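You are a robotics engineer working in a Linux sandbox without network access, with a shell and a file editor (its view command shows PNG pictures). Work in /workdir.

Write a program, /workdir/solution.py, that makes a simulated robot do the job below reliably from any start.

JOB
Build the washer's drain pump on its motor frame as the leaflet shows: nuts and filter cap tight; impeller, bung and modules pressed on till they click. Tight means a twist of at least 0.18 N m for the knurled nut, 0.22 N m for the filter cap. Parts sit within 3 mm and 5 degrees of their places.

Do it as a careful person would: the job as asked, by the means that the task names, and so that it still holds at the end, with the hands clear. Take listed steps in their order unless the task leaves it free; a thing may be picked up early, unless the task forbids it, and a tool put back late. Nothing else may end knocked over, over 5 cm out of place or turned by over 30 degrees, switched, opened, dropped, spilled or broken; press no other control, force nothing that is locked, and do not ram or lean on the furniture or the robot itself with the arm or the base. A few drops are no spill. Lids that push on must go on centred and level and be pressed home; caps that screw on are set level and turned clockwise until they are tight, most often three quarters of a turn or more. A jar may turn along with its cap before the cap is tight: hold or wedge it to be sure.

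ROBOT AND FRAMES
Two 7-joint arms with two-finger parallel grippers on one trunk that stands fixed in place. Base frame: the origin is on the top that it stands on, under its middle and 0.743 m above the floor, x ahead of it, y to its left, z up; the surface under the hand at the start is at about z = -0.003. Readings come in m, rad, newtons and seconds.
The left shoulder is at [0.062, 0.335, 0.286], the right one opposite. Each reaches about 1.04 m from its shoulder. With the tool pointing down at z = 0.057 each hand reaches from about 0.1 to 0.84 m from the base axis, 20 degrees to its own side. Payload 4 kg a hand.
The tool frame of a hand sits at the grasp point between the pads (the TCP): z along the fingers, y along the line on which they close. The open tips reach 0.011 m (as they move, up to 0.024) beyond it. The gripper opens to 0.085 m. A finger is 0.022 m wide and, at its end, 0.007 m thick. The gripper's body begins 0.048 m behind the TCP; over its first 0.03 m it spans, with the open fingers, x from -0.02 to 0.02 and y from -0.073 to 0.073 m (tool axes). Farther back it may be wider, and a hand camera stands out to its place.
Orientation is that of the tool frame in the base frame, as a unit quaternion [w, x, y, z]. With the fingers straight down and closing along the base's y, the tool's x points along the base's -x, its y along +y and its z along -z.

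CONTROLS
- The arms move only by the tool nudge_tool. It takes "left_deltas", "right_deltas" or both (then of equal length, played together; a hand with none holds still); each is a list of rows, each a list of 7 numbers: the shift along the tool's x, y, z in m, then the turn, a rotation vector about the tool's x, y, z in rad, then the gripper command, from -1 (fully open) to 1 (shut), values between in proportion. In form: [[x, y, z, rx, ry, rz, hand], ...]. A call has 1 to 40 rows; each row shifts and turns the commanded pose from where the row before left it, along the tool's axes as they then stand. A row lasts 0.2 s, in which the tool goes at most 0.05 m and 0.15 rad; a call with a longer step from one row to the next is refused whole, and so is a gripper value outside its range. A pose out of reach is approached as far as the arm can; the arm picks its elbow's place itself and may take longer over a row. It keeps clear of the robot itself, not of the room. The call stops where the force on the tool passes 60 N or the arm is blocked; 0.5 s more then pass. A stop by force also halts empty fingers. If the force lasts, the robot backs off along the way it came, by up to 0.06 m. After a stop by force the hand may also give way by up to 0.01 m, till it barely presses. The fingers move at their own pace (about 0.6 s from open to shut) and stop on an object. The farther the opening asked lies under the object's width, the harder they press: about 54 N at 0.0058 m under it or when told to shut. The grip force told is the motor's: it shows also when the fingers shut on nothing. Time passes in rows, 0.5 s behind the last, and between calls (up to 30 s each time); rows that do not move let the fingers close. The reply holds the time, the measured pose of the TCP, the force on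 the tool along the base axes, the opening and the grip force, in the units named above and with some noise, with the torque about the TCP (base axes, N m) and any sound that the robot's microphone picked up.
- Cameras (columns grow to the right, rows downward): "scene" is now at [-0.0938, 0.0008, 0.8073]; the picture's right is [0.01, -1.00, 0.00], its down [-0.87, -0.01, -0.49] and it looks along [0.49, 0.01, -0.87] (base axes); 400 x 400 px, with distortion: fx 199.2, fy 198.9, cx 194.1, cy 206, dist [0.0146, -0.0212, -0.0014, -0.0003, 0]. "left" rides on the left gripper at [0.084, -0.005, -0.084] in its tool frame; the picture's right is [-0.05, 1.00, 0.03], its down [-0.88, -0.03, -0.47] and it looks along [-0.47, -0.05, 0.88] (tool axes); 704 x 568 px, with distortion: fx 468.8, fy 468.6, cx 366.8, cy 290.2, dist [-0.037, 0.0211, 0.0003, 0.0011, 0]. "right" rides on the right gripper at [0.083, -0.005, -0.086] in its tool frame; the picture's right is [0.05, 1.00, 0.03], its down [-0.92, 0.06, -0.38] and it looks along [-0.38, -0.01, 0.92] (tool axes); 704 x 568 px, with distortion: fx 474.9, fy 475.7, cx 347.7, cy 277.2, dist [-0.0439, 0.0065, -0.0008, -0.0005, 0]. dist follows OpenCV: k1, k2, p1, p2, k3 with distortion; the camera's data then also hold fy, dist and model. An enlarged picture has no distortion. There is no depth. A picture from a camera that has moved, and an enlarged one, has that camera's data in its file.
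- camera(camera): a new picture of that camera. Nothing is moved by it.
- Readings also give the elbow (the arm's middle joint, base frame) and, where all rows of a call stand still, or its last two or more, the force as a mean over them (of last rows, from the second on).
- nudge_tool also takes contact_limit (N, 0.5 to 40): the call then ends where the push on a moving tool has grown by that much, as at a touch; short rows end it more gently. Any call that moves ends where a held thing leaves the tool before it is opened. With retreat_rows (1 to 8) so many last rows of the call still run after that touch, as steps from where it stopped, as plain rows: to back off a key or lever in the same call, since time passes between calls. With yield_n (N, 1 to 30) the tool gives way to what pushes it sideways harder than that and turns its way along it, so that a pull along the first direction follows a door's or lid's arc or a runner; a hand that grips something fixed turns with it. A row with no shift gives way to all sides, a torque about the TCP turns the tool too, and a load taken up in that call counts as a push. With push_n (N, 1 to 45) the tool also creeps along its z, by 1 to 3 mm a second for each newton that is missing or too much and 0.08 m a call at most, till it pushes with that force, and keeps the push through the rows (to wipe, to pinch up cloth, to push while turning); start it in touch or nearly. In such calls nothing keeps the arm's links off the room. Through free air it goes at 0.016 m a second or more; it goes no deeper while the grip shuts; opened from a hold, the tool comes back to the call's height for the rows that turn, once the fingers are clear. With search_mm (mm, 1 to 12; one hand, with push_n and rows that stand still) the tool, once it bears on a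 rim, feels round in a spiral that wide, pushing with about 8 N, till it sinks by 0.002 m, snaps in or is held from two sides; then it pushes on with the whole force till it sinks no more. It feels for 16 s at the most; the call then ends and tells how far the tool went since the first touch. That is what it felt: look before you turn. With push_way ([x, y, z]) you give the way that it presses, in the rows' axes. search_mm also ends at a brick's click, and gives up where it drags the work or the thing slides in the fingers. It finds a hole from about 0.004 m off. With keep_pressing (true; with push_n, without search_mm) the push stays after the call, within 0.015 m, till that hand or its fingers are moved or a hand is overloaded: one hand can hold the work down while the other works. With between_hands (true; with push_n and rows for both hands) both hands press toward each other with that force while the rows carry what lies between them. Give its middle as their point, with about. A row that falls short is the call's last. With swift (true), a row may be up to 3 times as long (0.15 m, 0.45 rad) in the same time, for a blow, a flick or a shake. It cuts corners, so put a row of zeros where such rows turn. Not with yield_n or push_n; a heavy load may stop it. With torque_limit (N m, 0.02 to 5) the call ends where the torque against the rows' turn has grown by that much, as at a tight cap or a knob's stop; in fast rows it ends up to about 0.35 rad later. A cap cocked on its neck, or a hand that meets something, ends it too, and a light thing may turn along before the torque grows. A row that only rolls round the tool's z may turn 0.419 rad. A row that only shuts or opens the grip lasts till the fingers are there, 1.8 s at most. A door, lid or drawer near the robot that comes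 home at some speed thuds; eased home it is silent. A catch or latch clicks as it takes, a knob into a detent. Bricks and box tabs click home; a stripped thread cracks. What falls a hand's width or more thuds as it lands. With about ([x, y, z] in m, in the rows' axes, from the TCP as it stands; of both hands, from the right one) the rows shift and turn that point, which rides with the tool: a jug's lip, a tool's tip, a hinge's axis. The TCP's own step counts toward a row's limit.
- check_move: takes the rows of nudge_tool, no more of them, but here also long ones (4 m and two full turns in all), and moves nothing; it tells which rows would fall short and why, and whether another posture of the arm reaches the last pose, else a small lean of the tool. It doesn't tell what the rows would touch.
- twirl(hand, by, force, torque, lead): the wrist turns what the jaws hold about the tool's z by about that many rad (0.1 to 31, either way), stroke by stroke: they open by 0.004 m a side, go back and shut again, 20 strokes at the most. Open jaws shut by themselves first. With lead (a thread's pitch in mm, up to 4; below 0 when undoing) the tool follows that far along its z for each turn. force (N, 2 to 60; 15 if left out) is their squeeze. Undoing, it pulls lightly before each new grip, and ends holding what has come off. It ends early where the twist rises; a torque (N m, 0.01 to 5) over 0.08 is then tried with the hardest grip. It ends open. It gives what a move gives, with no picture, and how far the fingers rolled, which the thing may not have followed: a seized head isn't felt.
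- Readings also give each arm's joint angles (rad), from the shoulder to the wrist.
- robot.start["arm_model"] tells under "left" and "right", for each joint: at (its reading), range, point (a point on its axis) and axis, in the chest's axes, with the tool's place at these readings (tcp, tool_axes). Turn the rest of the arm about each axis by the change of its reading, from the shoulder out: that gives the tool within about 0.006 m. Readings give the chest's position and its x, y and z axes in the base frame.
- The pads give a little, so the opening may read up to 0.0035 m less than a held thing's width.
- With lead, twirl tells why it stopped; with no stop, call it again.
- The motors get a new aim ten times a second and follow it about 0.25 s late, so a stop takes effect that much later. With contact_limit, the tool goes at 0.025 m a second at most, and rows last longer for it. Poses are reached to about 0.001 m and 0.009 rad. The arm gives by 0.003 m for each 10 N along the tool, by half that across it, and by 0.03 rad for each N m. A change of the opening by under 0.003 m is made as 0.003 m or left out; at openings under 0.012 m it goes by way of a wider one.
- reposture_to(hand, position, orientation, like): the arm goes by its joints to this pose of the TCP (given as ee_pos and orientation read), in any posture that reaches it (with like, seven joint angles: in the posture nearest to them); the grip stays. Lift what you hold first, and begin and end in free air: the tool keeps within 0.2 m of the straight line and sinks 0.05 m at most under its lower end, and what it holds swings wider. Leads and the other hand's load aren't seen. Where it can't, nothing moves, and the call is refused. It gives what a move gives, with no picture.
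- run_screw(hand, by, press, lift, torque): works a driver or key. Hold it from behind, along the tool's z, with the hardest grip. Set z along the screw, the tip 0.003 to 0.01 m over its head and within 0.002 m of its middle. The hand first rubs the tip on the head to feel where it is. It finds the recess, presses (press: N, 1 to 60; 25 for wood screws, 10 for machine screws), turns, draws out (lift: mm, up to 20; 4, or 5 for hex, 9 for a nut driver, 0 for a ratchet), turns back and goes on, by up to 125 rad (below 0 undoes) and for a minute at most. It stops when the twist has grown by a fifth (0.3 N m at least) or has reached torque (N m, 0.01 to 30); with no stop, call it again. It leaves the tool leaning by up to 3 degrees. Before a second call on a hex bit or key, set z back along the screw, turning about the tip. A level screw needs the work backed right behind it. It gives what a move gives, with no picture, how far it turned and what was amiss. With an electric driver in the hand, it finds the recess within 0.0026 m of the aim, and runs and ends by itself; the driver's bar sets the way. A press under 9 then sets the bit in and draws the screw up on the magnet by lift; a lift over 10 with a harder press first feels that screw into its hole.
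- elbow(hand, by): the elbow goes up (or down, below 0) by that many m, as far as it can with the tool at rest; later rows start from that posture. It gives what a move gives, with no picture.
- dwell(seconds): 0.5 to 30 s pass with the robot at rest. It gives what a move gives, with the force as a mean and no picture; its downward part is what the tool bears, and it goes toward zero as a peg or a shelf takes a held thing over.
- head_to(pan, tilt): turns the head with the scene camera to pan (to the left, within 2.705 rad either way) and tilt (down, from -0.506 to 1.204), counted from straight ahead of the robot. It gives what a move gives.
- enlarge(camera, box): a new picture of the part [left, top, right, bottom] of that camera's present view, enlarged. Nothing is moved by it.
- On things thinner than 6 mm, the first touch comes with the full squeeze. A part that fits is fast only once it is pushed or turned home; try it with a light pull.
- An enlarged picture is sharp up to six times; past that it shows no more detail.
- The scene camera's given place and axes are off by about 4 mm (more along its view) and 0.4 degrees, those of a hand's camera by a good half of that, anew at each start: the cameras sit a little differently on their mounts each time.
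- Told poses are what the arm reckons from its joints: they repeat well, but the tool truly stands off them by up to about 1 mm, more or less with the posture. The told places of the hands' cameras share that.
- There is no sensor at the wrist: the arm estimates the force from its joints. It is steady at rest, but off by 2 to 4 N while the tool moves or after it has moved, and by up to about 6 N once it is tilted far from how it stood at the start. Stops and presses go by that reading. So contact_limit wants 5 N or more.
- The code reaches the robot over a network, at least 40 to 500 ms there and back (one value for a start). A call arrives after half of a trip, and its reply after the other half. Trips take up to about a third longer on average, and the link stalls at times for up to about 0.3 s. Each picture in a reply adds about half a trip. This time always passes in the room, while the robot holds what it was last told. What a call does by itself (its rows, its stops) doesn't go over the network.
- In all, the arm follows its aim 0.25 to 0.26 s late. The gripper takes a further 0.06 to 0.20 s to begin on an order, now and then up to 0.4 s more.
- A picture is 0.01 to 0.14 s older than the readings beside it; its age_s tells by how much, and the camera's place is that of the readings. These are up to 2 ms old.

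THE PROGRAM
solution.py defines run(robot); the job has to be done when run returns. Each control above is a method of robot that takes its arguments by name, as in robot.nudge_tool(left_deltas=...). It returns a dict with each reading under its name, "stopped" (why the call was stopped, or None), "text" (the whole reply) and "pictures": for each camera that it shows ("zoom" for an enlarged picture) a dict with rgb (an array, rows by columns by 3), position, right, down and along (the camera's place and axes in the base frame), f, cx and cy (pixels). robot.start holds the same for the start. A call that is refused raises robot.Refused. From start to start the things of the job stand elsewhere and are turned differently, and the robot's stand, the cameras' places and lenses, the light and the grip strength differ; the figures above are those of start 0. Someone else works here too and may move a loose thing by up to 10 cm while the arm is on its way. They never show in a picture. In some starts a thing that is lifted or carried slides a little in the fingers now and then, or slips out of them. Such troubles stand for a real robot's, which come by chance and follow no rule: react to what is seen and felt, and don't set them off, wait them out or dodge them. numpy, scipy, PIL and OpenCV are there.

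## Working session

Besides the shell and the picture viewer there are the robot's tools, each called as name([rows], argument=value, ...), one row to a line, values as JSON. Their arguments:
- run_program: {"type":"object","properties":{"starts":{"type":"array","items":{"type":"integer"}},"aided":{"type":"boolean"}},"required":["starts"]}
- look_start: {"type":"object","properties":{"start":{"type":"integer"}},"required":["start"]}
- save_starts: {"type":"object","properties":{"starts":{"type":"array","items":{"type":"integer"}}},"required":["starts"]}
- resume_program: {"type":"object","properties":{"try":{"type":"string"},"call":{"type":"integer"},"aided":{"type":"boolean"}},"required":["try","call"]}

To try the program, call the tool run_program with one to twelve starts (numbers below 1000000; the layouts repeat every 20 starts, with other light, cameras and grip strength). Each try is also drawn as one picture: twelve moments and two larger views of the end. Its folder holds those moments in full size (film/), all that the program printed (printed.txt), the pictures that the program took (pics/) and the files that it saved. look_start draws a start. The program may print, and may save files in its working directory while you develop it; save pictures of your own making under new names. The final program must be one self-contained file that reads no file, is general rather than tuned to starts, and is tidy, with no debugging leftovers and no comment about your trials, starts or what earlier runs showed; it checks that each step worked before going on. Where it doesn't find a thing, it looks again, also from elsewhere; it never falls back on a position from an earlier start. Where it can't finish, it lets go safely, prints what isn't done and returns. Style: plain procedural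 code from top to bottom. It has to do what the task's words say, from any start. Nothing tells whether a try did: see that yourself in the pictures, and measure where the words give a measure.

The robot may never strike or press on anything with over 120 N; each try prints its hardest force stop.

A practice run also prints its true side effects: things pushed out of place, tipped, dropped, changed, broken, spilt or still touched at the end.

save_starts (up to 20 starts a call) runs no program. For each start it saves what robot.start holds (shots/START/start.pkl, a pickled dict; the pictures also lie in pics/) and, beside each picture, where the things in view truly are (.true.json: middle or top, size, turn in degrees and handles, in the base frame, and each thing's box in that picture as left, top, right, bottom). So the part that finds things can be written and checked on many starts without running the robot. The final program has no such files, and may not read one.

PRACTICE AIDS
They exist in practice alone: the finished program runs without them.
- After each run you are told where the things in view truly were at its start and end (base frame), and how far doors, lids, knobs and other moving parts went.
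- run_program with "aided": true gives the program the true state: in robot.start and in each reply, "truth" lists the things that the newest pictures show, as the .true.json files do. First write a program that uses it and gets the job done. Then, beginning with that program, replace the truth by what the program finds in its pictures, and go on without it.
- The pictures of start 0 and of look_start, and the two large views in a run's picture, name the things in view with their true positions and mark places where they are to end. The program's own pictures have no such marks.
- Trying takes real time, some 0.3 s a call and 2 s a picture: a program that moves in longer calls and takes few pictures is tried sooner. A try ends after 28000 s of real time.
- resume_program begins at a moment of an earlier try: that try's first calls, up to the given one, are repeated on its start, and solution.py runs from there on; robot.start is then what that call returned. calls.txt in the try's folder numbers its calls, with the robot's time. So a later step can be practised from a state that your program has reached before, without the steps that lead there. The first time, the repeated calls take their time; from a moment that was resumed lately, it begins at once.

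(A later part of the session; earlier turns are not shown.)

run_program(starts=[0,1,2,3,4,5])

```text
start 0: the program ran to its end; ended at 1563 s after 704 calls; force stops 0; side effects: dp buffer0 on the floor; picture: runs/017_start0/film.png
truly, at the start (base frame, m): magnet rotor middle [0.548, 0.143, 0.029], turned -99.0 degrees; copper coil middle [0.515, -0.181, 0.011], turned 139.0 degrees; copper coil middle [0.634, -0.453, 0.011], turned 159.0 degrees; bearing plate middle [0.255, 0.31, 0.008], turned -103.0 degrees; shaft seal middle [0.437, -0.479, 0.003], turned -131.0 degrees; housing gasket middle [0.351, 0.165, 0.001]; pump housing middle [0.342, -0.029, 0.028], turned -139.0 degrees; rubber buffer middle [0.442, 0.163, 0.002], turned 29.0 degrees; lint filter middle [0.35, -0.299, 0.019], turned 68.0 degrees; impeller middle [0.353, -0.165, 0.004], turned 74.0 degrees; knurled nut middle [0.204, 0.179, 0.005], turned -17.0 degrees; knurled nut middle [0.548, -0.154, 0.005], turned 23.0 degrees; filter cap middle [0.433, -0.202, 0.018], turned -67.0 degrees; drain bung middle [0.376, 0.076, 0.006], turned 44.0 degrees; cut-out module middle [0.434, -0.27, 0.005], turned -12.0 degrees; capacitor module middle [0.352, -0.216, 0.005], turned 132.0 degrees
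truly, at the end (base frame, m): magnet rotor middle [0.484, -0.043, 0.052], turned -131.0 degrees; copper coil middle [0.485, -0.072, 0.035], turned -179.0 degrees; bearing plate middle [0.484, -0.043, 0.063], turned -89.0 degrees; housing gasket middle [0.485, -0.043, 0.064]; pump housing middle [0.484, -0.043, 0.099], turned -89.0 degrees; rubber buffer middle [0.535, -2.238, -0.734], turned -99.0 degrees; lint filter middle [0.485, -0.043, 0.119], turned 98.0 degrees; impeller middle [0.484, -0.043, 0.081], turned 1.0 degrees; knurled nut middle [0.484, 0.022, 0.09], turned -180.0 degrees; knurled nut middle [0.485, -0.108, 0.09], turned -17.0 degrees; filter cap middle [0.484, -0.043, 0.138], turned 5.0 degrees; drain bung middle [0.376, 0.076, 0.006], turned 44.0 degrees; cut-out module middle [0.434, -0.27, 0.005], turned -12.0 degrees; capacitor module middle [0.319, 0.04, 0.005], turned -64.0 degrees; drive belt pack middle [0.372, -0.59, 0.026], turned -90.0 degrees; drain hose pack middle [0.357, 0.5, 0.026], turned -87.0 degrees
not done: capacitor

start 1: the program ran to its end; ended at 2397 s after 1067 calls; force stops 0; side effects: none; picture: runs/017_start1/film.png
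truly, at the start (base frame, m): magnet rotor middle [0.215, -0.096, 0.022], turned -88.0 degrees; copper coil middle [0.717, -0.303, 0.005], turned 85.0 degrees; copper coil middle [0.409, 0.209, 0.005], turned 84.0 degrees; bearing plate middle [0.426, 0.344, 0.014], turned -88.0 degrees; shaft seal middle [0.302, 0.122, -0.003], turned -171.0 degrees; housing gasket middle [0.267, 0.35, -0.005]; pump housing middle [0.553, -0.228, 0.021], turned -91.0 degrees; rubber buffer middle [0.339, -0.111, -0.004], turned -176.0 degrees; rubber buffer middle [0.386, 0.038, -0.004], turned -23.0 degrees; lint filter middle [0.458, -0.358, 0.013], turned 115.0 degrees; impeller middle [0.483, 0.159, -0.001], turned 136.0 degrees; knurled nut middle [0.473, -0.294, -0.001], turned -116.0 degrees; knurled nut middle [0.239, -0.174, -0.001], turned -133.0 degrees; filter cap middle [0.37, -0.032, 0.012], turned 61.0 degrees; drain bung middle [0.309, 0.193, 0.001], turned -63.0 degrees; cut-out module middle [0.243, 0.167, -0.001], turned -96.0 degrees
truly, at the end (base frame, m): magnet rotor middle [0.504, 0.007, 0.045], turned -116.0 degrees; copper coil middle [0.506, -0.021, 0.028], turned -178.0 degrees; copper coil middle [0.503, 0.035, 0.028], turned 2.0 degrees; bearing plate middle [0.504, 0.007, 0.055], turned -88.0 degrees; shaft seal middle [0.505, 0.007, 0.06], turned 136.0 degrees; housing gasket middle [0.496, 0.16, 0.016]; pump housing middle [0.505, 0.008, 0.089], turned -87.0 degrees; rubber buffer middle [0.567, 0.182, 0.001], turned -65.0 degrees; rubber buffer middle [0.507, -0.055, 0.07], turned -13.0 degrees; impeller middle [0.504, 0.007, 0.072], turned -178.0 degrees; knurled nut middle [0.502, 0.069, 0.081], turned 105.0 degrees; knurled nut middle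 [0.507, -0.055, 0.081], turned -125.0 degrees; filter cap middle [0.505, 0.008, 0.126], turned 132.0 degrees; drain bung middle [0.309, 0.193, 0.001], turned -63.0 degrees; cut-out module middle [0.243, 0.167, -0.001], turned -96.0 degrees; capacitor module middle [0.071, 0.155, 0.002], turned -35.0 degrees
not done: capacitor

start 2: the program ran to its end; ended at 698 s after 369 calls; force stops 0; side effects: none; picture: runs/017_start2/film.png
truly, at the start (base frame, m): magnet rotor middle [0.355, -0.176, 0.029], turned -24.0 degrees; copper coil middle [0.233, 0.324, 0.011], turned -47.0 degrees; copper coil middle [0.294, 0.254, 0.011], turned 158.0 degrees; bearing plate middle [0.418, 0.385, 0.015], turned 79.0 degrees; shaft seal middle [0.233, -0.025, 0.003], turned -83.0 degrees; housing gasket middle [0.091, 0.163, 0.001]; pump housing middle [0.462, -0.152, 0.028], turned -91.0 degrees; rubber buffer middle [0.327, 0.109, 0.002], turned -53.0 degrees; rubber buffer middle [0.366, -0.308, 0.002], turned 133.0 degrees; lint filter middle [0.645, 0.282, 0.019], turned -77.0 degrees; impeller middle [0.224, 0.035, 0.004], turned -60.0 degrees; knurled nut middle [0.355, -0.089, 0.005], turned -11.0 degrees; knurled nut middle [0.166, 0.223, 0.005], turned 154.0 degrees; filter cap middle [0.503, -0.306, 0.018], turned -119.0 degrees; drain bung middle [0.338, 0.029, 0.006], turned 66.0 degrees; cut-out module middle [0.496, -0.249, 0.005], turned -175.0 degrees
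truly, at the end (base frame, m): magnet rotor middle [0.445, 0.068, 0.052], turned -15.0 degrees; copper coil middle [0.445, 0.038, 0.035], turned 1.0 degrees; copper coil middle [0.444, 0.097, 0.035], turned -179.0 degrees; bearing plate middle [0.445, 0.067, 0.063], turned 91.0 degrees; shaft seal middle [0.233, -0.025, 0.003], turned -83.0 degrees; housing gasket middle [0.384, 0.066, 0.01]; pump housing middle [0.462, -0.152, 0.028], turned -91.0 degrees; rubber buffer middle [0.327, 0.109, 0.002], turned -53.0 degrees; rubber buffer middle [0.366, -0.308, 0.002], turned 133.0 degrees; lint filter middle [0.645, 0.282, 0.019], turned -77.0 degrees; impeller middle [0.224, 0.035, 0.004], turned -60.0 degrees; knurled nut middle [0.355, -0.089, 0.005], turned -11.0 degrees; knurled nut middle [0.166, 0.223, 0.005], turned 154.0 degrees; filter cap middle [0.503, -0.306, 0.018], turned -119.0 degrees; drain bung middle [0.338, 0.029, 0.006], turned 66.0 degrees; cut-out module middle [0.496, -0.249, 0.005], turned -175.0 degrees
not done: gasket

start 3: the program ran to its end; ended at 239 s after 143 calls; force stops 0; side effects: none; picture: runs/017_start3/film.png
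truly, at the start (base frame, m): magnet rotor middle [0.343, 0.491, 0.025], turned 40.0 degrees; copper coil middle [0.234, 0.131, 0.009], turned 176.0 degrees; copper coil middle [0.318, 0.33, 0.009], turned 52.0 degrees; bearing plate middle [0.266, 0.232, 0.005], turned 174.0 degrees; shaft seal middle [0.344, -0.245, 0.001], turned -55.0 degrees; housing gasket middle [0.345, 0.546, -0.001]; pump housing middle [0.421, -0.089, 0.024], turned -99.0 degrees; rubber buffer middle [0.292, 0.158, 0.0], turned 173.0 degrees; rubber buffer middle [0.525, 0.168, 0.0], turned 169.0 degrees; lint filter middle [0.514, 0.319, 0.017], turned 80.0 degrees; impeller middle [0.36, 0.407, 0.002], turned -133.0 degrees; knurled nut middle [0.554, 0.409, 0.003], turned -16.0 degrees; knurled nut middle [0.215, -0.162, 0.003], turned -1.0 degrees; filter cap middle [0.479, -0.217, 0.015], turned 33.0 degrees; drain bung middle [0.325, 0.049, 0.004], turned -137.0 degrees; cut-out module middle [0.484, 0.056, 0.003], turned 164.0 degrees
truly, at the end (base frame, m): magnet rotor middle [0.412, 0.518, 0.006], turned 105.0 degrees; copper coil middle [0.234, 0.131, 0.009], turned 176.0 degrees; copper coil middle [0.318, 0.33, 0.009], turned 52.0 degrees; bearing plate middle [0.266, 0.232, 0.005], turned 174.0 degrees; shaft seal middle [0.344, -0.245, 0.001], turned -55.0 degrees; housing gasket middle [0.345, 0.546, -0.001]; pump housing middle [0.421, -0.089, 0.024], turned -99.0 degrees; rubber buffer middle [0.525, 0.168, 0.0], turned 169.0 degrees; lint filter middle [0.514, 0.319, 0.017], turned 80.0 degrees; impeller middle [0.36, 0.407, 0.002], turned -133.0 degrees; knurled nut middle [0.554, 0.409, 0.003], turned -16.0 degrees; knurled nut middle [0.215, -0.162, 0.003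], turned -1.0 degrees; filter cap middle [0.479, -0.217, 0.015], turned 33.0 degrees; cut-out module middle [0.484, 0.056, 0.003], turned 164.0 degrees; capacitor module middle [0.506, 0.249, 0.003], turned 167.0 degrees; drain hose pack middle [0.311, 0.689, 0.027], turned -52.0 degrees
not done: rotor

start 4: the program ran to its end; ended at 1936 s after 887 calls; force stops 0; side effects: none; picture: runs/017_start4/film.png
truly, at the start (base frame, m): 
truly, at the end (base frame, m): copper coil middle [0.474, 0.118, 0.034], turned 174.0 degrees; bearing plate middle [0.472, 0.09, 0.061], turned 84.0 degrees; shaft seal middle [0.472, 0.089, 0.064], turned -84.0 degrees; housing gasket middle [0.185, 0.322, 0.002]; pump housing middle [0.472, 0.09, 0.096], turned -96.0 degrees; rubber buffer middle [0.478, 0.151, 0.076], turned -95.0 degrees; rubber buffer middle [0.465, 0.027, 0.076], turned -3.0 degrees; lint filter middle [0.473, 0.09, 0.115], turned -84.0 degrees; impeller middle [0.472, 0.089, 0.079], turned 173.0 degrees; knurled nut middle [0.478, 0.151, 0.088], turned -57.0 degrees; knurled nut middle [0.465, 0.027, 0.088], turned -74.0 degrees; filter cap middle [0.472, 0.09, 0.133], turned 33.0 degrees; cut-out module middle [0.442, 0.139, 0.018], turned 93.0 degrees; capacitor module middle [0.416, 0.057, 0.03], turned 84.0 degrees; drain hose pack middle [0.424, 0.605, 0.028], turned -38.0 degrees; drive belt pack middle [0.332, -0.438, 0.028], turned -84.0 degrees
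not done: cut-out

start 5: the program ran to its end; ended at 1787 s after 777 calls; force stops 0; side effects: none; picture: runs/017_start5/film.png
truly, at the start (base frame, m): magnet rotor middle [0.304, -0.404, 0.024], turned -23.0 degrees; copper coil middle [0.336, -0.073, 0.006], turned -33.0 degrees; bearing plate middle [0.591, 0.231, 0.011], turned -17.0 degrees; housing gasket middle [0.135, -0.06, -0.004]; pump housing middle [0.443, -0.368, 0.023], turned -90.0 degrees; rubber buffer middle [0.325, -0.281, -0.003], turned 166.0 degrees; lint filter middle [0.441, 0.037, 0.015], turned 160.0 degrees; impeller middle [0.515, 0.07, 0.0], turned 121.0 degrees; knurled nut middle [0.241, -0.415, 0.0], turned -75.0 degrees; knurled nut middle [0.207, -0.189, 0.0], turned -160.0 degrees; filter cap middle [0.32, -0.162, 0.013], turned -124.0 degrees; drain bung middle [0.538, -0.099, 0.002], turned 2.0 degrees; cut-out module middle [0.236, -0.1, 0.0], turned -20.0 degrees; capacitor module middle [0.585, -0.42, 0.0], turned -148.0 degrees; leaflet middle [0.682, -0.129, 0.121], turned -97.0 degrees; ribbed rest middle [0.48, 0.239, -0.001], turned -154.0 degrees
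truly, at the end (base frame, m): bearing plate middle [0.466, -0.109, 0.057], turned -93.0 degrees; housing gasket middle [0.491, -0.364, -0.004]; pump housing middle [0.466, -0.109, 0.092], turned -93.0 degrees; lint filter middle [0.466, -0.108, 0.112], turned 141.0 degrees; impeller middle [0.465, -0.108, 0.075], turned 87.0 degrees; knurled nut middle [0.462, -0.172, 0.084], turned 39.0 degrees; knurled nut middle [0.469, -0.045, 0.084], turned 17.0 degrees; filter cap middle [0.466, -0.109, 0.13], turned 7.0 degrees; drain bung middle [0.538, -0.099, 0.002], turned 2.0 degrees; cut-out module middle [0.393, -0.007, 0.0], turned 178.0 degrees; drive belt pack middle [0.34, -0.634, 0.024], turned -86.0 degrees; drain hose pack middle [0.356, 0.43, 0.024], turned -107.0 degrees; inlet valve pack middle [0.576, -0.66, 0.073], turned -158.0 degrees; wall bracket pack middle [0.398, 0.852, 0.024], turned -94.0 degrees
not done: cut-out
```

```bash
cd /workdir; for s in 0 1 2 3 4 5; do echo "--- $s"; grep -E '!!!!|REFUSED|check_move|reposture|blocked' runs/017_start$s/notes.txt | cut -c1-170; done
```

```text
--- 0
[147 233s] !!!! TROUBLE the coil is not where it was
[265 394s] !!!! NOT SEATED gasket
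[301 462s] !!!! NOT SEATED seal
[385 619s] !!!! NOT SEATED buffer
[602 1334s] !!!! TROUBLE the capacitor does not go on
[648 1439s] !!!! TROUBLE the capacitor does not go on
[694 1545s] !!!! TROUBLE the capacitor does not go on
[698 1552s] !!!! TROUBLE stopped in row 26 (left hand): the held thing left the tool; the commanded pose is now the measured one
[701 1556s] !!!! TROUBLE the capacitor slipped out of the fingers
--- 1
[52 66s] check_move right hand would fall short: row 22, 23, 24, 25, 26 (row 22: joint 1 at its end (1 is at the shoulder); short by 0.02 m and 0.017 rad; another posture
[52 66s] reposture right (np.float64(0.7048038539148912), np.float64(0.4114707923677941))
[240 394s] !!!! TROUBLE the gasket slipped out of the fingers
[309 498s] !!!! TROUBLE the gasket slipped out of the fingers
[373 590s] !!!! TROUBLE the gasket slipped out of the fingers
[405 654s] !!!! TROUBLE the gasket slipped out of the fingers
[514 813s] !!!! NOT SEATED seal
[552 911s] !!!! TROUBLE the impeller does not go on
[669 1094s] !!!! NOT SEATED buffer
[876 1956s] !!!! TROUBLE the capacitor does not go on
[922 2065s] !!!! TROUBLE the capacitor does not go on
[971 2172s] !!!! TROUBLE the capacitor does not go on
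[1017 2283s] !!!! TROUBLE the capacitor does not go on
[1063 2388s] !!!! TROUBLE the capacitor does not go on
--- 2
[239 452s] !!!! TROUBLE the gasket slipped out of the fingers
[307 577s] !!!! TROUBLE the gasket slipped out of the fingers
[364 679s] blocked at [-0.58 -0.44  7.72]
[365 680s] !!!! TROUBLE the fingers met something on the way to the gasket
[365 680s] !!!! TROUBLE neither hand gets at the gasket
[365 680s] !!!! TROUBLE neither hand gets at the gasket
--- 3
[122 222s] check_move left hand would fall short: row 7, 10 (row 7: joint 3, 4 at its end (1 is at the shoulder); short by 0.017 m and 0.122 rad; another posture of the a
[122 222s] reposture left (np.float64(0.3320184983253665), np.float64(1.8967815801615562))
[124 224s] REFUSED reposture_to it found no way there; nothing moved
[124 224s] !!!! TROUBLE reposture_to was refused: it found no way there; nothing moved
[126 224s] check_move left hand would fall short: row 14, 15, 16, 17, 18, 19 (row 14: joint 1 at its end (1 is at the shoulder); short by 0.01 m and 0.017 rad; another po
[126 224s] reposture left (np.float64(0.5792579464798078), np.float64(1.5780349007770074))
[128 226s] REFUSED reposture_to it found no way there; nothing moved
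[128 226s] !!!! TROUBLE reposture_to was refused: it found no way there; nothing moved
[130 226s] check_move left hand would fall short: row 14, 15, 16, 17, 18, 19 (row 14: joint 1 at its end (1 is at the shoulder); short by 0.008 m and 0.017 rad; another p
[130 226s] reposture left (np.float64(0.5796692077556168), np.float64(1.578042949893636))
[132 228s] REFUSED reposture_to it found no way there; nothing moved
[132 228s] !!!! TROUBLE reposture_to was refused: it found no way there; nothing moved
[134 228s] check_move left hand would fall short: row 14, 15, 16, 17, 18, 19 (row 14: joint 1 at its end (1 is at the shoulder); short by 0.01 m and 0.035 rad; another po
[134 228s] reposture left (np.float64(0.5796259513507582), np.float64(1.5780344490739997))
[136 230s] REFUSED reposture_to it found no way there; nothing moved
[136 230s] !!!! TROUBLE reposture_to was refused: it found no way there; nothing moved
[138 230s] check_move left hand would fall short: row 14, 15, 16, 17, 18, 19 (row 14: joint 1 at its end (1 is at the shoulder); short by 0.01 m and 0.035 rad; another po
[138 230s] reposture left (np.float64(0.5796259513507582), np.float64(1.5780344490739997))
[140 233s] REFUSED reposture_to it found no way there; nothing moved
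[140 233s] !!!! TROUBLE reposture_to was refused: it found no way there; nothing moved
--- 4
[232 332s] !!!! TROUBLE the gasket slipped out of the fingers
[262 390s] !!!! TROUBLE the gasket slipped out of the fingers
[292 449s] !!!! TROUBLE the gasket slipped out of the fingers
[344 537s] !!!! NOT SEATED gasket
[699 1537s] !!!! TROUBLE the cut-out does not go on
[745 1634s] !!!! TROUBLE the cut-out does not go on
[791 1732s] !!!! TROUBLE the cut-out does not go on
[837 1829s] !!!! TROUBLE the cut-out does not go on
[883 1926s] !!!! TROUBLE the cut-out does not go on
--- 5
[189 305s] !!!! TROUBLE the coil has turned in the fingers
[309 485s] !!!! NOT SEATED seal
[675 1563s] !!!! TROUBLE the cut-out does not go on
[721 1666s] !!!! TROUBLE the cut-out does not go on
[767 1770s] !!!! TROUBLE the cut-out does not go on
[771 1776s] !!!! TROUBLE stopped in row 16 (left hand): the held thing left the tool; the commanded pose is now the measured one
[774 1780s] !!!! TROUBLE the cut-out slipped out of the fingers
```

```bash
cd /workdir && cat > dev/n.sh <<'E'
#!/bin/bash
# n.sh run from to
awk -v a=$2 -v b=$3 '{n=substr($1,2)+0; if(n>=a&&n<=b)print}' /workdir/runs/$1/notes.txt | grep -v CHECKP | sed 's/  */ /g; s/\[ /[/g; s/ \]/]/g; s/ [0-9]*s\]/]/' | cut -c1-${4:-130}
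E
chmod +x dev/n.sh; dev/n.sh 017_start0 232 385; echo ...; dev/n.sh 017_start0 505 575 200
```

```text
[234] sight gasket left 0.99 [-0.36 0.21 0.31] [0.06 0.11 -0.12]
[238] gripped 51.2 of 55.4, 1 N, 0.91 [0.8 0.17 -1.9]
[240] hold 0.83/0.87 [-0.43 0.15 2.67] [-0.55 -0.04 0.63] w 50.8
[245] hold 0.45/0.87 [-0.17 0.05 9.02] [2.49 11.49 -0.26] w 50.8
[246] frame 0.81 [0.87 -0.01 0.3]
[249] lowered [0.66 0.75 -0.07] [0.9 0.5 0.] False None
[249] end [0.66 0.75 -0.07]
[252] frame 0.72 [0.49 -0.07 0.08]
[253] sight gasket left 0.02 [-3.2 1.29 0.] [0.02 -0. -2.94]
[257] frame 0.76 [0.56 0.41 0.32]
[260] pressed [-1.51 -1.42 3.93] [-3. -0.3 0.1] None
[261] push 9.0 {'search_mm': 2} [0.6 1.8 0.3] ['the left tool went since the first touch: [-0.0004, 0.0001, -0.0053]', 'stopped in
[261] searched [-1.31 -2.22 -7.17]
[264] frame 0.75 [0.76 -0.07 0.39]
[265] sight gasket left 0.05 [-2.94 3.13 0.03] [-0.01 0.01 4.06]
[265] !!!! NOT SEATED gasket
[265] == plan seal right 0.22 lean -30 
[272] sight seal right 0.88 [-0.18 0.18 0.28] [-0.07 -0.03 -0.06]
[276] gripped 20.5 of 21.8, 15 N, 0.85 [0.78 -0.07 -0.11]
[278] hold 0.84/0.86 [-0.03 0.11 0.11] [-0.29 0.19 0.04] w 20.5
[283] hold 0.87/0.86 [-0.69 0.41 1.03] [-0.66 0.24 0.26] w 20.5
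[284] frame 0.59 [0.03 0.12 -0.02]
[287] lowered [0.61 0.26 3.12] [-1.1 -1.2 14.6] False None
[287] end [0.61 0.26 3.12]
[293] frame 0.75 [0.29 0.13 0.1]
[296] pressed [0.97 1.27 13.66] [1. -1.3 1.] None
[297] push 45.0 {'search_mm': 2} [1.8 -3.5 9.4] ['the right tool went since the first touch: [-0.0005, 0.0006, 0.0]']
[297] searched [0.57 1.57 13.56]
[300] frame 0.86 [-0.1 -0. 0.26]
[301] sight seal right 0.37 [-1.75 -4.31 0.02] [0.01 0.01 0.46]
[301] !!!! NOT SEATED seal
[301] == plan impeller right 0.00 lean -0 
[305] sight impeller right 0.97 [0.22 0.65 -0.05] [0.02 -0.02 0.07]
[309] gripped 30.4 of 30.7, 47 N, 0.88 [-0.39 0.06 -0.27]
[311] hold 0.89/0.90 [-0.44 -0.03 0.51] [0.23 -0.17 -0.02] w 30.4
[316] hold 0.88/0.90 [0.15 0.02 -0.15] [-0.02 0.02 0.04] w 30.4
[317] frame 0.75 [0.19 0.14 -0.12]
[320] lowered [0.49 -0.11 10.31] [1.1 -0.9 0.9] True None
[321] push 12 {'search_mm': 3} [2.1 0.8 5.9] ['the right tool went since the first touch: [-0.0014, -0.0014, -0.0021]']
[321] searched [-0.31 -1.31 8.01]
[323] hold 0.88/0.90 [0.08 0.02 -0.13] [0.06 -0.12 0.09] w 30.4
[324] frame 0.73 [0.08 0.29 -0.31]
[327] lowered [-0.1 0.68 7.2] [1.5 -0.5 0.2] True None
[328] push 12 {'search_mm': 3} [1.6 -1. 1.3] ['the right tool went since the first touch: [-0.0012, -0.0003, -0.0064]', 'stopped i
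[328] searched [-0.7 0.68 0.6]
[329] push 18 {} [-2.1 -4.8 18.] []
[330] push 32 {} [-5. -6.9 31.9] ['heard: snap']
[330] end [1. 1.48 -1.9]
[333] frame 0.74 [-0.17 0.24 -0.23]
[334] sight impeller right 0.97 [-0.23 0.17 0.07] [0.03 -0.09 -0.23]
[334] == plan housing left 0.00 lean 0 
[341] sight housing left 0.63 [-0.43 0.47 0.11] [-0.1 0.06 0.29]
[345] gripped 49.6 of 51.4, 53 N, 0.63 [-0.64 -0.43 0.46]
[347] hold 0.66/0.65 [-0.1 -0.09 -0.01] [0.08 -0.11 0.05] w 49.6
[352] hold 0.74/0.65 [-0.13 -0.09 0.03] [0.09 -0.13 0.06] w 49.6
[353] frame 0.71 [0.69 0.04 0.22]
[356] lowered [0.13 -0.04 28.52] [-0.9 1. -3.6] True None
[357] push 12 {'search_mm': 3} [-2.5 0.7 6.6] ['the left tool went since the first touch: [-0.0014, 0.0018, 0.0]']
[357] searched [-0.77 1.76 -0.28]
[357] end [-0.77 1.76 -0.28]
[360] frame 0.75 [0.95 0.43 0.22]
[361] sight housing left 0.72 [-0.68 0.7 -0.54] [0.05 0.06 -0.76]
[361] == plan buffer left 0.00 lean 0 
[365] sight buffer left 0.99 [0.02 0.99 0.28] [0. 0.02 0.04]
[369] gripped 16.7 of 17.8, 11 N, 0.78 [0.84 0.16 -0.58]
[371] hold 0.90/0.83 [-0.47 0.07 0.51] [-0.15 -0.39 -0.05] w 16.7
[376] hold 0.75/0.83 [-1.88 0.03 1.92] [0.94 -1.27 0.14] w 16.7
[377] frame 0.72 [0.74 -0. 0.16]
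[380] lowered [0.83 -1.21 12.18] [-0.9 0.6 0.3] True None
[381] push 12 {'search_mm': 3} [0. 1.4 -0.3] ['the left tool went since the first touch: [0.0061, -0.0025, -0.013]', 'stopped in r
[381] searched [6.73 -3.41 -0.82]
[381] end [6.73 -3.41 -0.82]
[384] frame 0.78 [0.56 0.25 0.26]
[385] sight buffer left 0.03 [3.89 3.72 0.] [0. 0. -1.21]
[385] !!!! NOT SEATED buffer
[385] == plan buffer left 0.06 lean 10 
...
[507] sight cap right 0.79 [-0.04 0.15 0.16] [-0.11 -0.07 -2.47]
[511] gripped 58.0 of 58.4, 47 N, 0.71 [0.07 -0.35 0.07]
[513] hold 0.73/0.73 [0.13 -0.01 -0.08] [0.01 0.09 0.54] w 58.0
[518] hold 0.78/0.73 [-0.16 0.01 0.22] [0.01 -0.96 -2.92] w 58.0
[519] frame 0.75 [0.04 -0.13 -0.22]
[522] lowered [-0.83 0.7 0.45] [-1.1 3. 2.9] True None
[522] end [-0.83 0.7 0.45]
[528] frame 0.74 [0.28 0.51 -0.19]
[531] twirl [-0.41 -0.43 -6.78] ['fingers rolled: 10.821', 'strokes: 6', 'stopped: the twist at the wrist rose to the torque asked for']
[533] frame 0.76 [0.14 0.53 -0.04]
[534] sight cap right 0.59 [-1.02 -0.04 0.07] [-0.04 -0.15 -1.99]
[538] sight capacitor right 0.96 [0.15 0.86 -0.39] [-0.01 0.02 0.01]
[539] pic slot -0.010696888
[543] sight capacitor right 0.96 [-0.83 -1.1 -0.11] [-0.01 -0.01 -0.]
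[544] pic slot -0.15962791
[544] == plan capacitor right 0.00 lean -10 halfway
[548] sight capacitor right 0.96 [0.1 -0.18 -0.09] [-0. 0. 0.04]
[552] gripped 21.7 of 21.8, 48 N, 0.97 [0.5 0.11 -0.02]
[554] hold 0.98/0.96 [-0.36 0.03 0.52] [-0.06 -0.14 -0.05] w 21.7
[559] hold 0.98/0.96 [0.02 -0. -0.03] [0.08 -0.04 0.01] w 21.7
[563] == plan capacitor left 0.26 lean 40 
[571] sight capacitor left 0.97 [2.32 -0.12 0.04] [0. -0. 0.21]
[575] gripped 21.7 of 21.8, 48 N, 0.96 [0.11 0.09 0.42]
```

```bash
cd /workdir && ls && wc -l src/*.py dev/*.py && cat src/10_geom.py src/20_parts.py src/25_hand.py
```

```text
__pycache__
dev
mk
pics
runs
shots
solution.py
src
start0
tmp
   158 src/10_geom.py
    78 src/20_parts.py
    25 src/25_hand.py
   113 src/30_fit.py
   196 src/35_find.py
   115 src/37_map.py
   188 src/40_motion.py
    57 src/50_look.py
   117 src/60_survey.py
   102 src/70_plan.py
   354 src/80_work.py
    88 dev/base0.py
    36 dev/cal.py
    26 dev/col0.py
    89 dev/dims.py
    28 dev/dims2.py
    16 dev/e1.py
    23 dev/e2.py
    36 dev/e3.py
    41 dev/e4.py
    20 dev/e5.py
    21 dev/e6.py
    23 dev/e7.py
    35 dev/e8.py
     7 dev/ed.py
    20 dev/hand.py
    42 dev/lib.py
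    15 dev/mont.py
    19 dev/show.py
     8 dev/t1.py
     8 dev/t2.py
    12 dev/t3.py
     8 dev/t4.py
    13 dev/t5.py
    18 dev/t6.py
    10 dev/t7.py
    18 dev/t8.py
    43 dev/tri.py
     8 dev/truth.py
    37 dev/wrap.py
  2271 total
import cv2
import numpy as np
from scipy import ndimage
from scipy.optimize import least_squares
from scipy.spatial.transform import Rotation

MM = 0.001
X, Y, Z = np.eye(3)
HANDS = ("left", "right")


# ---------------------------------------------------------------- poses (4 x 4 matrices)

def turn(vector):
    return cv2.Rodrigues(np.asarray(vector, float))[0]


def turn_vector(matrix):
    return Rotation.from_matrix(matrix[:3, :3]).as_rotvec()


def pose(place=(0, 0, 0), axes=np.eye(3)):
    result = np.eye(4)
    result[:3, :3], result[:3, 3] = axes, place
    return result


def spin(vector):
    return pose(axes=turn(vector))


def inverse(a):
    return pose(-a[:3, :3].T @ a[:3, 3], a[:3, :3].T)


def apply(a, points):
    return points @ a[:3, :3].T + a[:3, 3]


def raised(a, height):
    return pose(height * Z) @ a


def yaw_of(a):
    return np.arctan2(a[1, 0], a[0, 0])


def wrap(angle, period=2 * np.pi):
    return (angle + period / 2) % period - period / 2


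def length(vectors):
    return np.linalg.norm(vectors, axis=-1)


def unit(vectors):
    return vectors / (length(vectors)[..., None] + 1e-12)


def gap(a, b):
    """Distance and angle between two poses."""
    return length(a[:3, 3] - b[:3, 3]), length(turn_vector(inverse(a) @ b))


# ---------------------------------------------------------------- shapes
# A shape is a list of convex solids. Each has corner points, bounding planes, the planes of
# its bore (if any) and rims: closed runs of points that show as edges from one side.

def circle(radius, height, count=40):
    angles = np.arange(count) * 2 * np.pi / count
    return np.c_[radius * np.cos(angles), radius * np.sin(angles), np.full(count, float(height))]


def oblong(half_x, half_y, height):
    return np.array([[half_x, half_y, height], [-half_x, half_y, height],
                     [-half_x, -half_y, height], [half_x, -half_y, height]], float)


def walls(outline):
    normals = unit(np.cross(np.roll(outline, -1, 0) - outline, Z))
    return np.c_[normals, -(normals * outline).sum(1)]


def solid(points, outline, low, high, bore, rims, at):
    planes = np.vstack([walls(outline), [0, 0, 1, -high], [0, 0, -1, low]])
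    body = dict(points=np.vstack(points), planes=planes, rims=rims,
                bore=np.zeros((0, 4)) if bore is None else walls(bore))
    return placed([body], pose((*at, 0)))


def disc(radius, low, high, bevel=0.0, bore=0.0, at=(0, 0)):
    points = [circle(radius - bevel, low), circle(radius, low + bevel),
              circle(radius, high - bevel), circle(radius - bevel, high)]
    rims = []
    for height, side in ((high, 1), (low, -1)):
        rings = {(radius, bevel), (radius - bevel, 0.0)} | ({(bore, 0.9), (bore + 0.9, 0.0)} if bore else set())
        rims += [(circle(size, height - side * sunk), side * Z) for size, sunk in sorted(rings)]
    return solid(points, circle(radius - bevel / 2, 0, 20), low, high,
                 circle(1.02 * bore + 0.9, 0, 20) if bore else None, rims, at)


def block(size_x, size_y, low, high, rounding=0.0, hole=(0, 0), at=(0, 0)):
    half_x, half_y = size_x / 2 - rounding, size_y / 2 - rounding
    core = np.vstack([oblong(half_x, half_y, low + rounding), oblong(half_x, half_y, high - rounding)])
    ball = np.vstack([circle(np.cos(a), np.sin(a), 12) for a in np.radians(range(-90, 91, 30))])
    points = (core[:, None] + rounding * ball).reshape(-1, 3) if rounding else core
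    edge = 0.7 * rounding
    rims = []
    for height, side in ((high, 1), (low, -1)):
        if rounding < 0.7:
            rims.append((oblong(half_x + edge, half_y + edge, height - side * (rounding - edge)), side * Z))
        if hole[0]:
            rims.append((oblong(hole[0] / 2, hole[1] / 2, height), side * Z))
    return solid([points], oblong(half_x + edge, half_y + edge, 0), low + rounding - edge,
                 high - rounding + edge, oblong(hole[0] / 2, hole[1] / 2, 0) if hole[0] else None, rims, at)


def placed(shape, a, scale=1.0):
    def moved(planes):
        normals = planes[:, :3] @ a[:3, :3].T
        return np.c_[normals, scale * planes[:, 3] - normals @ a[:3, 3]]
    return [dict(body, points=apply(a, scale * body["points"]), planes=moved(body["planes"]),
                 bore=moved(body["bore"]),
                 rims=[(apply(a, scale * rim), a[:3, :3] @ side) for rim, side in body["rims"]])
            for body in shape]


def pair(shape):
    """The shape and its mirror image across the plane x = 0."""
    return shape + placed(shape, pose(axes=np.diag([-1, 1, 1])))


def corners(shape):
    return np.vstack([body["points"] for body in shape])


def hidden(points, eye, shape, owner=None):
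    """Which points the solids hide from the eye; owner names a solid that a point ignores."""
    result = np.zeros(len(points), bool)
    rays = unit(eye - points)
    for index, body in enumerate(shape):
        middle = body["points"].mean(0)
        reach = length(body["points"] - middle).max()
        near = ~result & (length(np.cross(middle - points, rays)) < reach)
        near = np.flatnonzero(near if owner is None else near & (owner != index))
        normals, offsets = body["planes"][:, :3], body["planes"][:, 3] + 0.08 * MM
        slope = rays[near] @ normals.T + 1e-12
        crossing = -(points[near] @ normals.T + offsets) / slope
        enters = np.where(slope < 0, crossing, 0).max(1, initial=0)
        leaves = np.where(slope > 0, crossing, 9).min(1, initial=9)
        blocked = leaves > enters
        if len(body["bore"]):
            ends = points[near] + np.array([enters, leaves])[..., None] * rays[near]
            blocked &= (ends @ body["bore"][:, :3].T + body["bore"][:, 3]).max((0, 2), initial=0) > 0.08 * MM
        result[near] = blocked
    return result


# ---------------------------------------------------------------- the kit
# Sizes are in mm at scale 1. Each part stands on z = 0 the way up that it is fitted. The
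# frame's x runs to the right along its length, its y to the back, away from the sockets.

def ring(radius, bore, height):
    return disc(radius, 0, height, 0.5, bore)


SLOPE = np.radians(61)
SHAPES = {
    "frame": (block(209.2, 117.4, 0, 10, 1, at=(0, -9.1)) + block(156, 58, 10, 24, 0.5) + disc(3, 23, 42, 0.9)
              + pair(disc(3.7, 10, 11.3, at=(95, 40)) + disc(3.7, 10, 11.3, at=(95, -58.1))
                     + block(13, 13, 22, 54, 1.2, at=(29.7, 0)) + disc(7, 24, 56, at=(66, 0))
                     + disc(3, 55, 101.5, 0.8, at=(66, 0)) + block(26, 20, 10, 20, 1, at=(40, -55))
                     + block(9.3, 3.5, 19, 30, 0.7, at=(40, -55)))),
    "leaflet": placed(block(424, 304, -4, 0, at=(0, 152)), pose(2 * Z, turn(SLOPE * X))),
    "rotor": disc(11.5, 0, 29, 1) + disc(4, 28, 55, 0.5) + disc(3, 54, 64, 0.9),
    "coil": (block(28.2, 28.2, 0, 1.8, 0.3, (16.3, 16.3)) + block(27.1, 27.1, 1.8, 26.2, 0.3, (16.3, 16.3))
             + block(28.2, 28.2, 26.2, 28, 0.3, (16.3, 16.3))),
    "plate": block(158, 58, 0, 8, 0.3) + disc(19.4, 7, 21, 0.5, 16.6) + pair(disc(10, 7, 16, 0.5, 3.5, at=(66, 0))),
    "gasket": ring(28, 20, 8),
    "seal": ring(11, 4.3, 11),
    "impeller": disc(7.5, 0, 14, 1) + block(31, 3, 0.6, 12.6, 0.7) + block(3, 31, 0.6, 12.6, 0.7),
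    "housing": (ring(26, 19.9, 62) + block(156, 22, 0, 6, 0.3) + pair(disc(3.9, 5.9, 6.1, at=(66, 0)))
                + block(18, 30, 1.5, 19.4, 1, at=(0, -37.5)) + disc(4, 18, 29.5, 0.8, at=(0, -45))
                + placed(disc(11, 22, 53.5, 0.5) + disc(12, 46, 49), pose(30 * Z, turn(-np.pi / 2 * X)))),
    "buffer": ring(9, 3.5, 9),
    "nut": disc(13, 4.5, 15, 0.5, 3.4) + disc(7, 0, 5, 0.5, 3.4),
    "filter": disc(18.8, 0, 45, 1),
    "cap": disc(29.5, 0, 28, 1) + block(43.3, 12, 27, 42, 2),
    "capacitor": block(22, 15, 0, 26, 1.9),
    "cut-out": block(22, 15, 0, 26, 1.9),
    "bung": disc(8, 0, 18, 1),
}

# Ranges of hue (degrees), colour strength and brightness, all taken against the bench top.
ANY = (-999, 999)
PAINTS = {
    "red": ((5, 42), (0.33, 9), ANY),
    "copper": ((25, 62), (0.3, 9), (-9, -0.1)),
    "orange": ((46, 72), (0.45, 9), ANY),
    "yellow": ((70, 96), (0.3, 9), ANY),
    "brass": ((60, 94), (0.3, 9), ANY),
    "green": ((140, 220), (0.1, 0.5), (-9, -0.2)),
    "teal": ((188, 222), (0.28, 9), ANY),
    "blue": ((226, 262), (0.25, 9), ANY),
    "card": ((30, 95), (0.2, 9), ANY),
    "wood": ((15, 95), (0.11, 0.7), (-0.14, 9)),
    "cream": ((40, 130), (0.09, 0.35), (0, 9)),
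    "white": (ANY, (-9, 0.3), (0.14, 9)),
    "black": (ANY, (-9, 0.17), (-9, -0.42)),
}

# Per kind: its paints, how far its edges count without them, the width and height of the patch
# that it makes from above, the share of a turn after which it looks the same (0 if it is round),
# and which of its own directions may point down when it lies on the bench.
KINDS = {
    "frame": dict(paints="green", plain=0.6, patch=(190, 10), period=1, downs=[-Z]),
    "cap": dict(paints="blue", plain=0, patch=(58, 22), period=1 / 2, downs=[-Z, X, Y]),
    "gasket": dict(paints="red", plain=0, patch=(80, 5), period=0, downs=[-Z]),
    "capacitor": dict(paints="blue", plain=0, patch=(23, 10), period=1 / 2, downs=[Y, X, -Z]),
    "cut-out": dict(paints="red", plain=0, patch=(23, 10), period=1 / 2, downs=[Y, X, -Z]),
    "seal": dict(paints="teal", plain=0, patch=(22, 7), period=0, downs=[-Z, Y]),
    "bung": dict(paints="orange", plain=0.1, patch=(16, 12), period=0, downs=[-Z, Y]),
    "impeller": dict(paints="yellow", plain=0.2, patch=(22, 10), period=1 / 4, downs=[-Z, Z]),
    "nut": dict(paints="brass", plain=0.2, patch=(26, 12), period=0, downs=[-Z, Z, Y]),
    "coil": dict(paints="copper cream white", plain=0.4, patch=(30, 20), period=1 / 4, downs=[-Z, Y]),
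    "plate": dict(paints="cream white", plain=0.7, patch=(100, 12), period=1 / 2, downs=[-Z]),
    "filter": dict(paints="white", plain=0.8, patch=(38, 36), period=0, downs=[-Z, Y]),
    "rotor": dict(paints="black", plain=0.2, patch=(23, 18), period=0, downs=[-Z, Y]),
    "buffer": dict(paints="black", plain=0.2, patch=(18, 6), period=0, downs=[-Z, Y]),
    "housing": dict(paints="black", plain=1.1, patch=(44, 50), period=1, downs=[-Z]),
}
MODULES = ("capacitor", "cut-out")
CLICKS = MODULES + ("impeller", "bung")
THREADS = {"nut": (1.0, 0.33), "cap": (3.0, 0.38)}


def tip_reach(opening):
    """How far the finger tips stand beyond the TCP at this opening."""
    return np.sqrt(0.0575 ** 2 - (opening / 2 - 0.0057) ** 2) - 0.033


def finger_shape(opening):
    """Both fingers with their links, in the tool's frame."""
    tip, pad = tip_reach(opening) / MM, opening / 2 / MM
    knuckle, root = np.array([0, pad + 25.5, tip - 51]), np.array([0, 53 + 0.25 * pad, -66 - 0.5 * pad])
    along = unit(knuckle - root)
    finger = (block(22, 7.5, tip - 38, tip, at=(0, pad + 3.75))
              + block(15, 8, tip - 40, tip - 6, at=(0, pad + 10))
              + block(31, 17, -62, tip - 36, at=(0, pad + 7.5))
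              + placed(block(30, 16, -8, length(knuckle - root) + 8),
                       pose(root, np.array([X, np.cross(along, X), along]).T)))
    return placed(finger + placed(finger, spin(np.pi * Z)), np.eye(4), MM)


def wrist_shape(mount):
    """The gripper's body, the wrist and what rides on them, in the tool's frame."""
    body = (block(42, 100, -100, -58) + disc(44, -330, -98) + block(24, 40, -126, -86, at=(-45, 0))
            + block(50, 100, -165, -125, at=(55, 0)) + block(50, 12, -130, -100, at=(60, 0)))
    return placed(body, np.eye(4), MM) + placed(block(28, 28, -32, -2), mount, MM)
```

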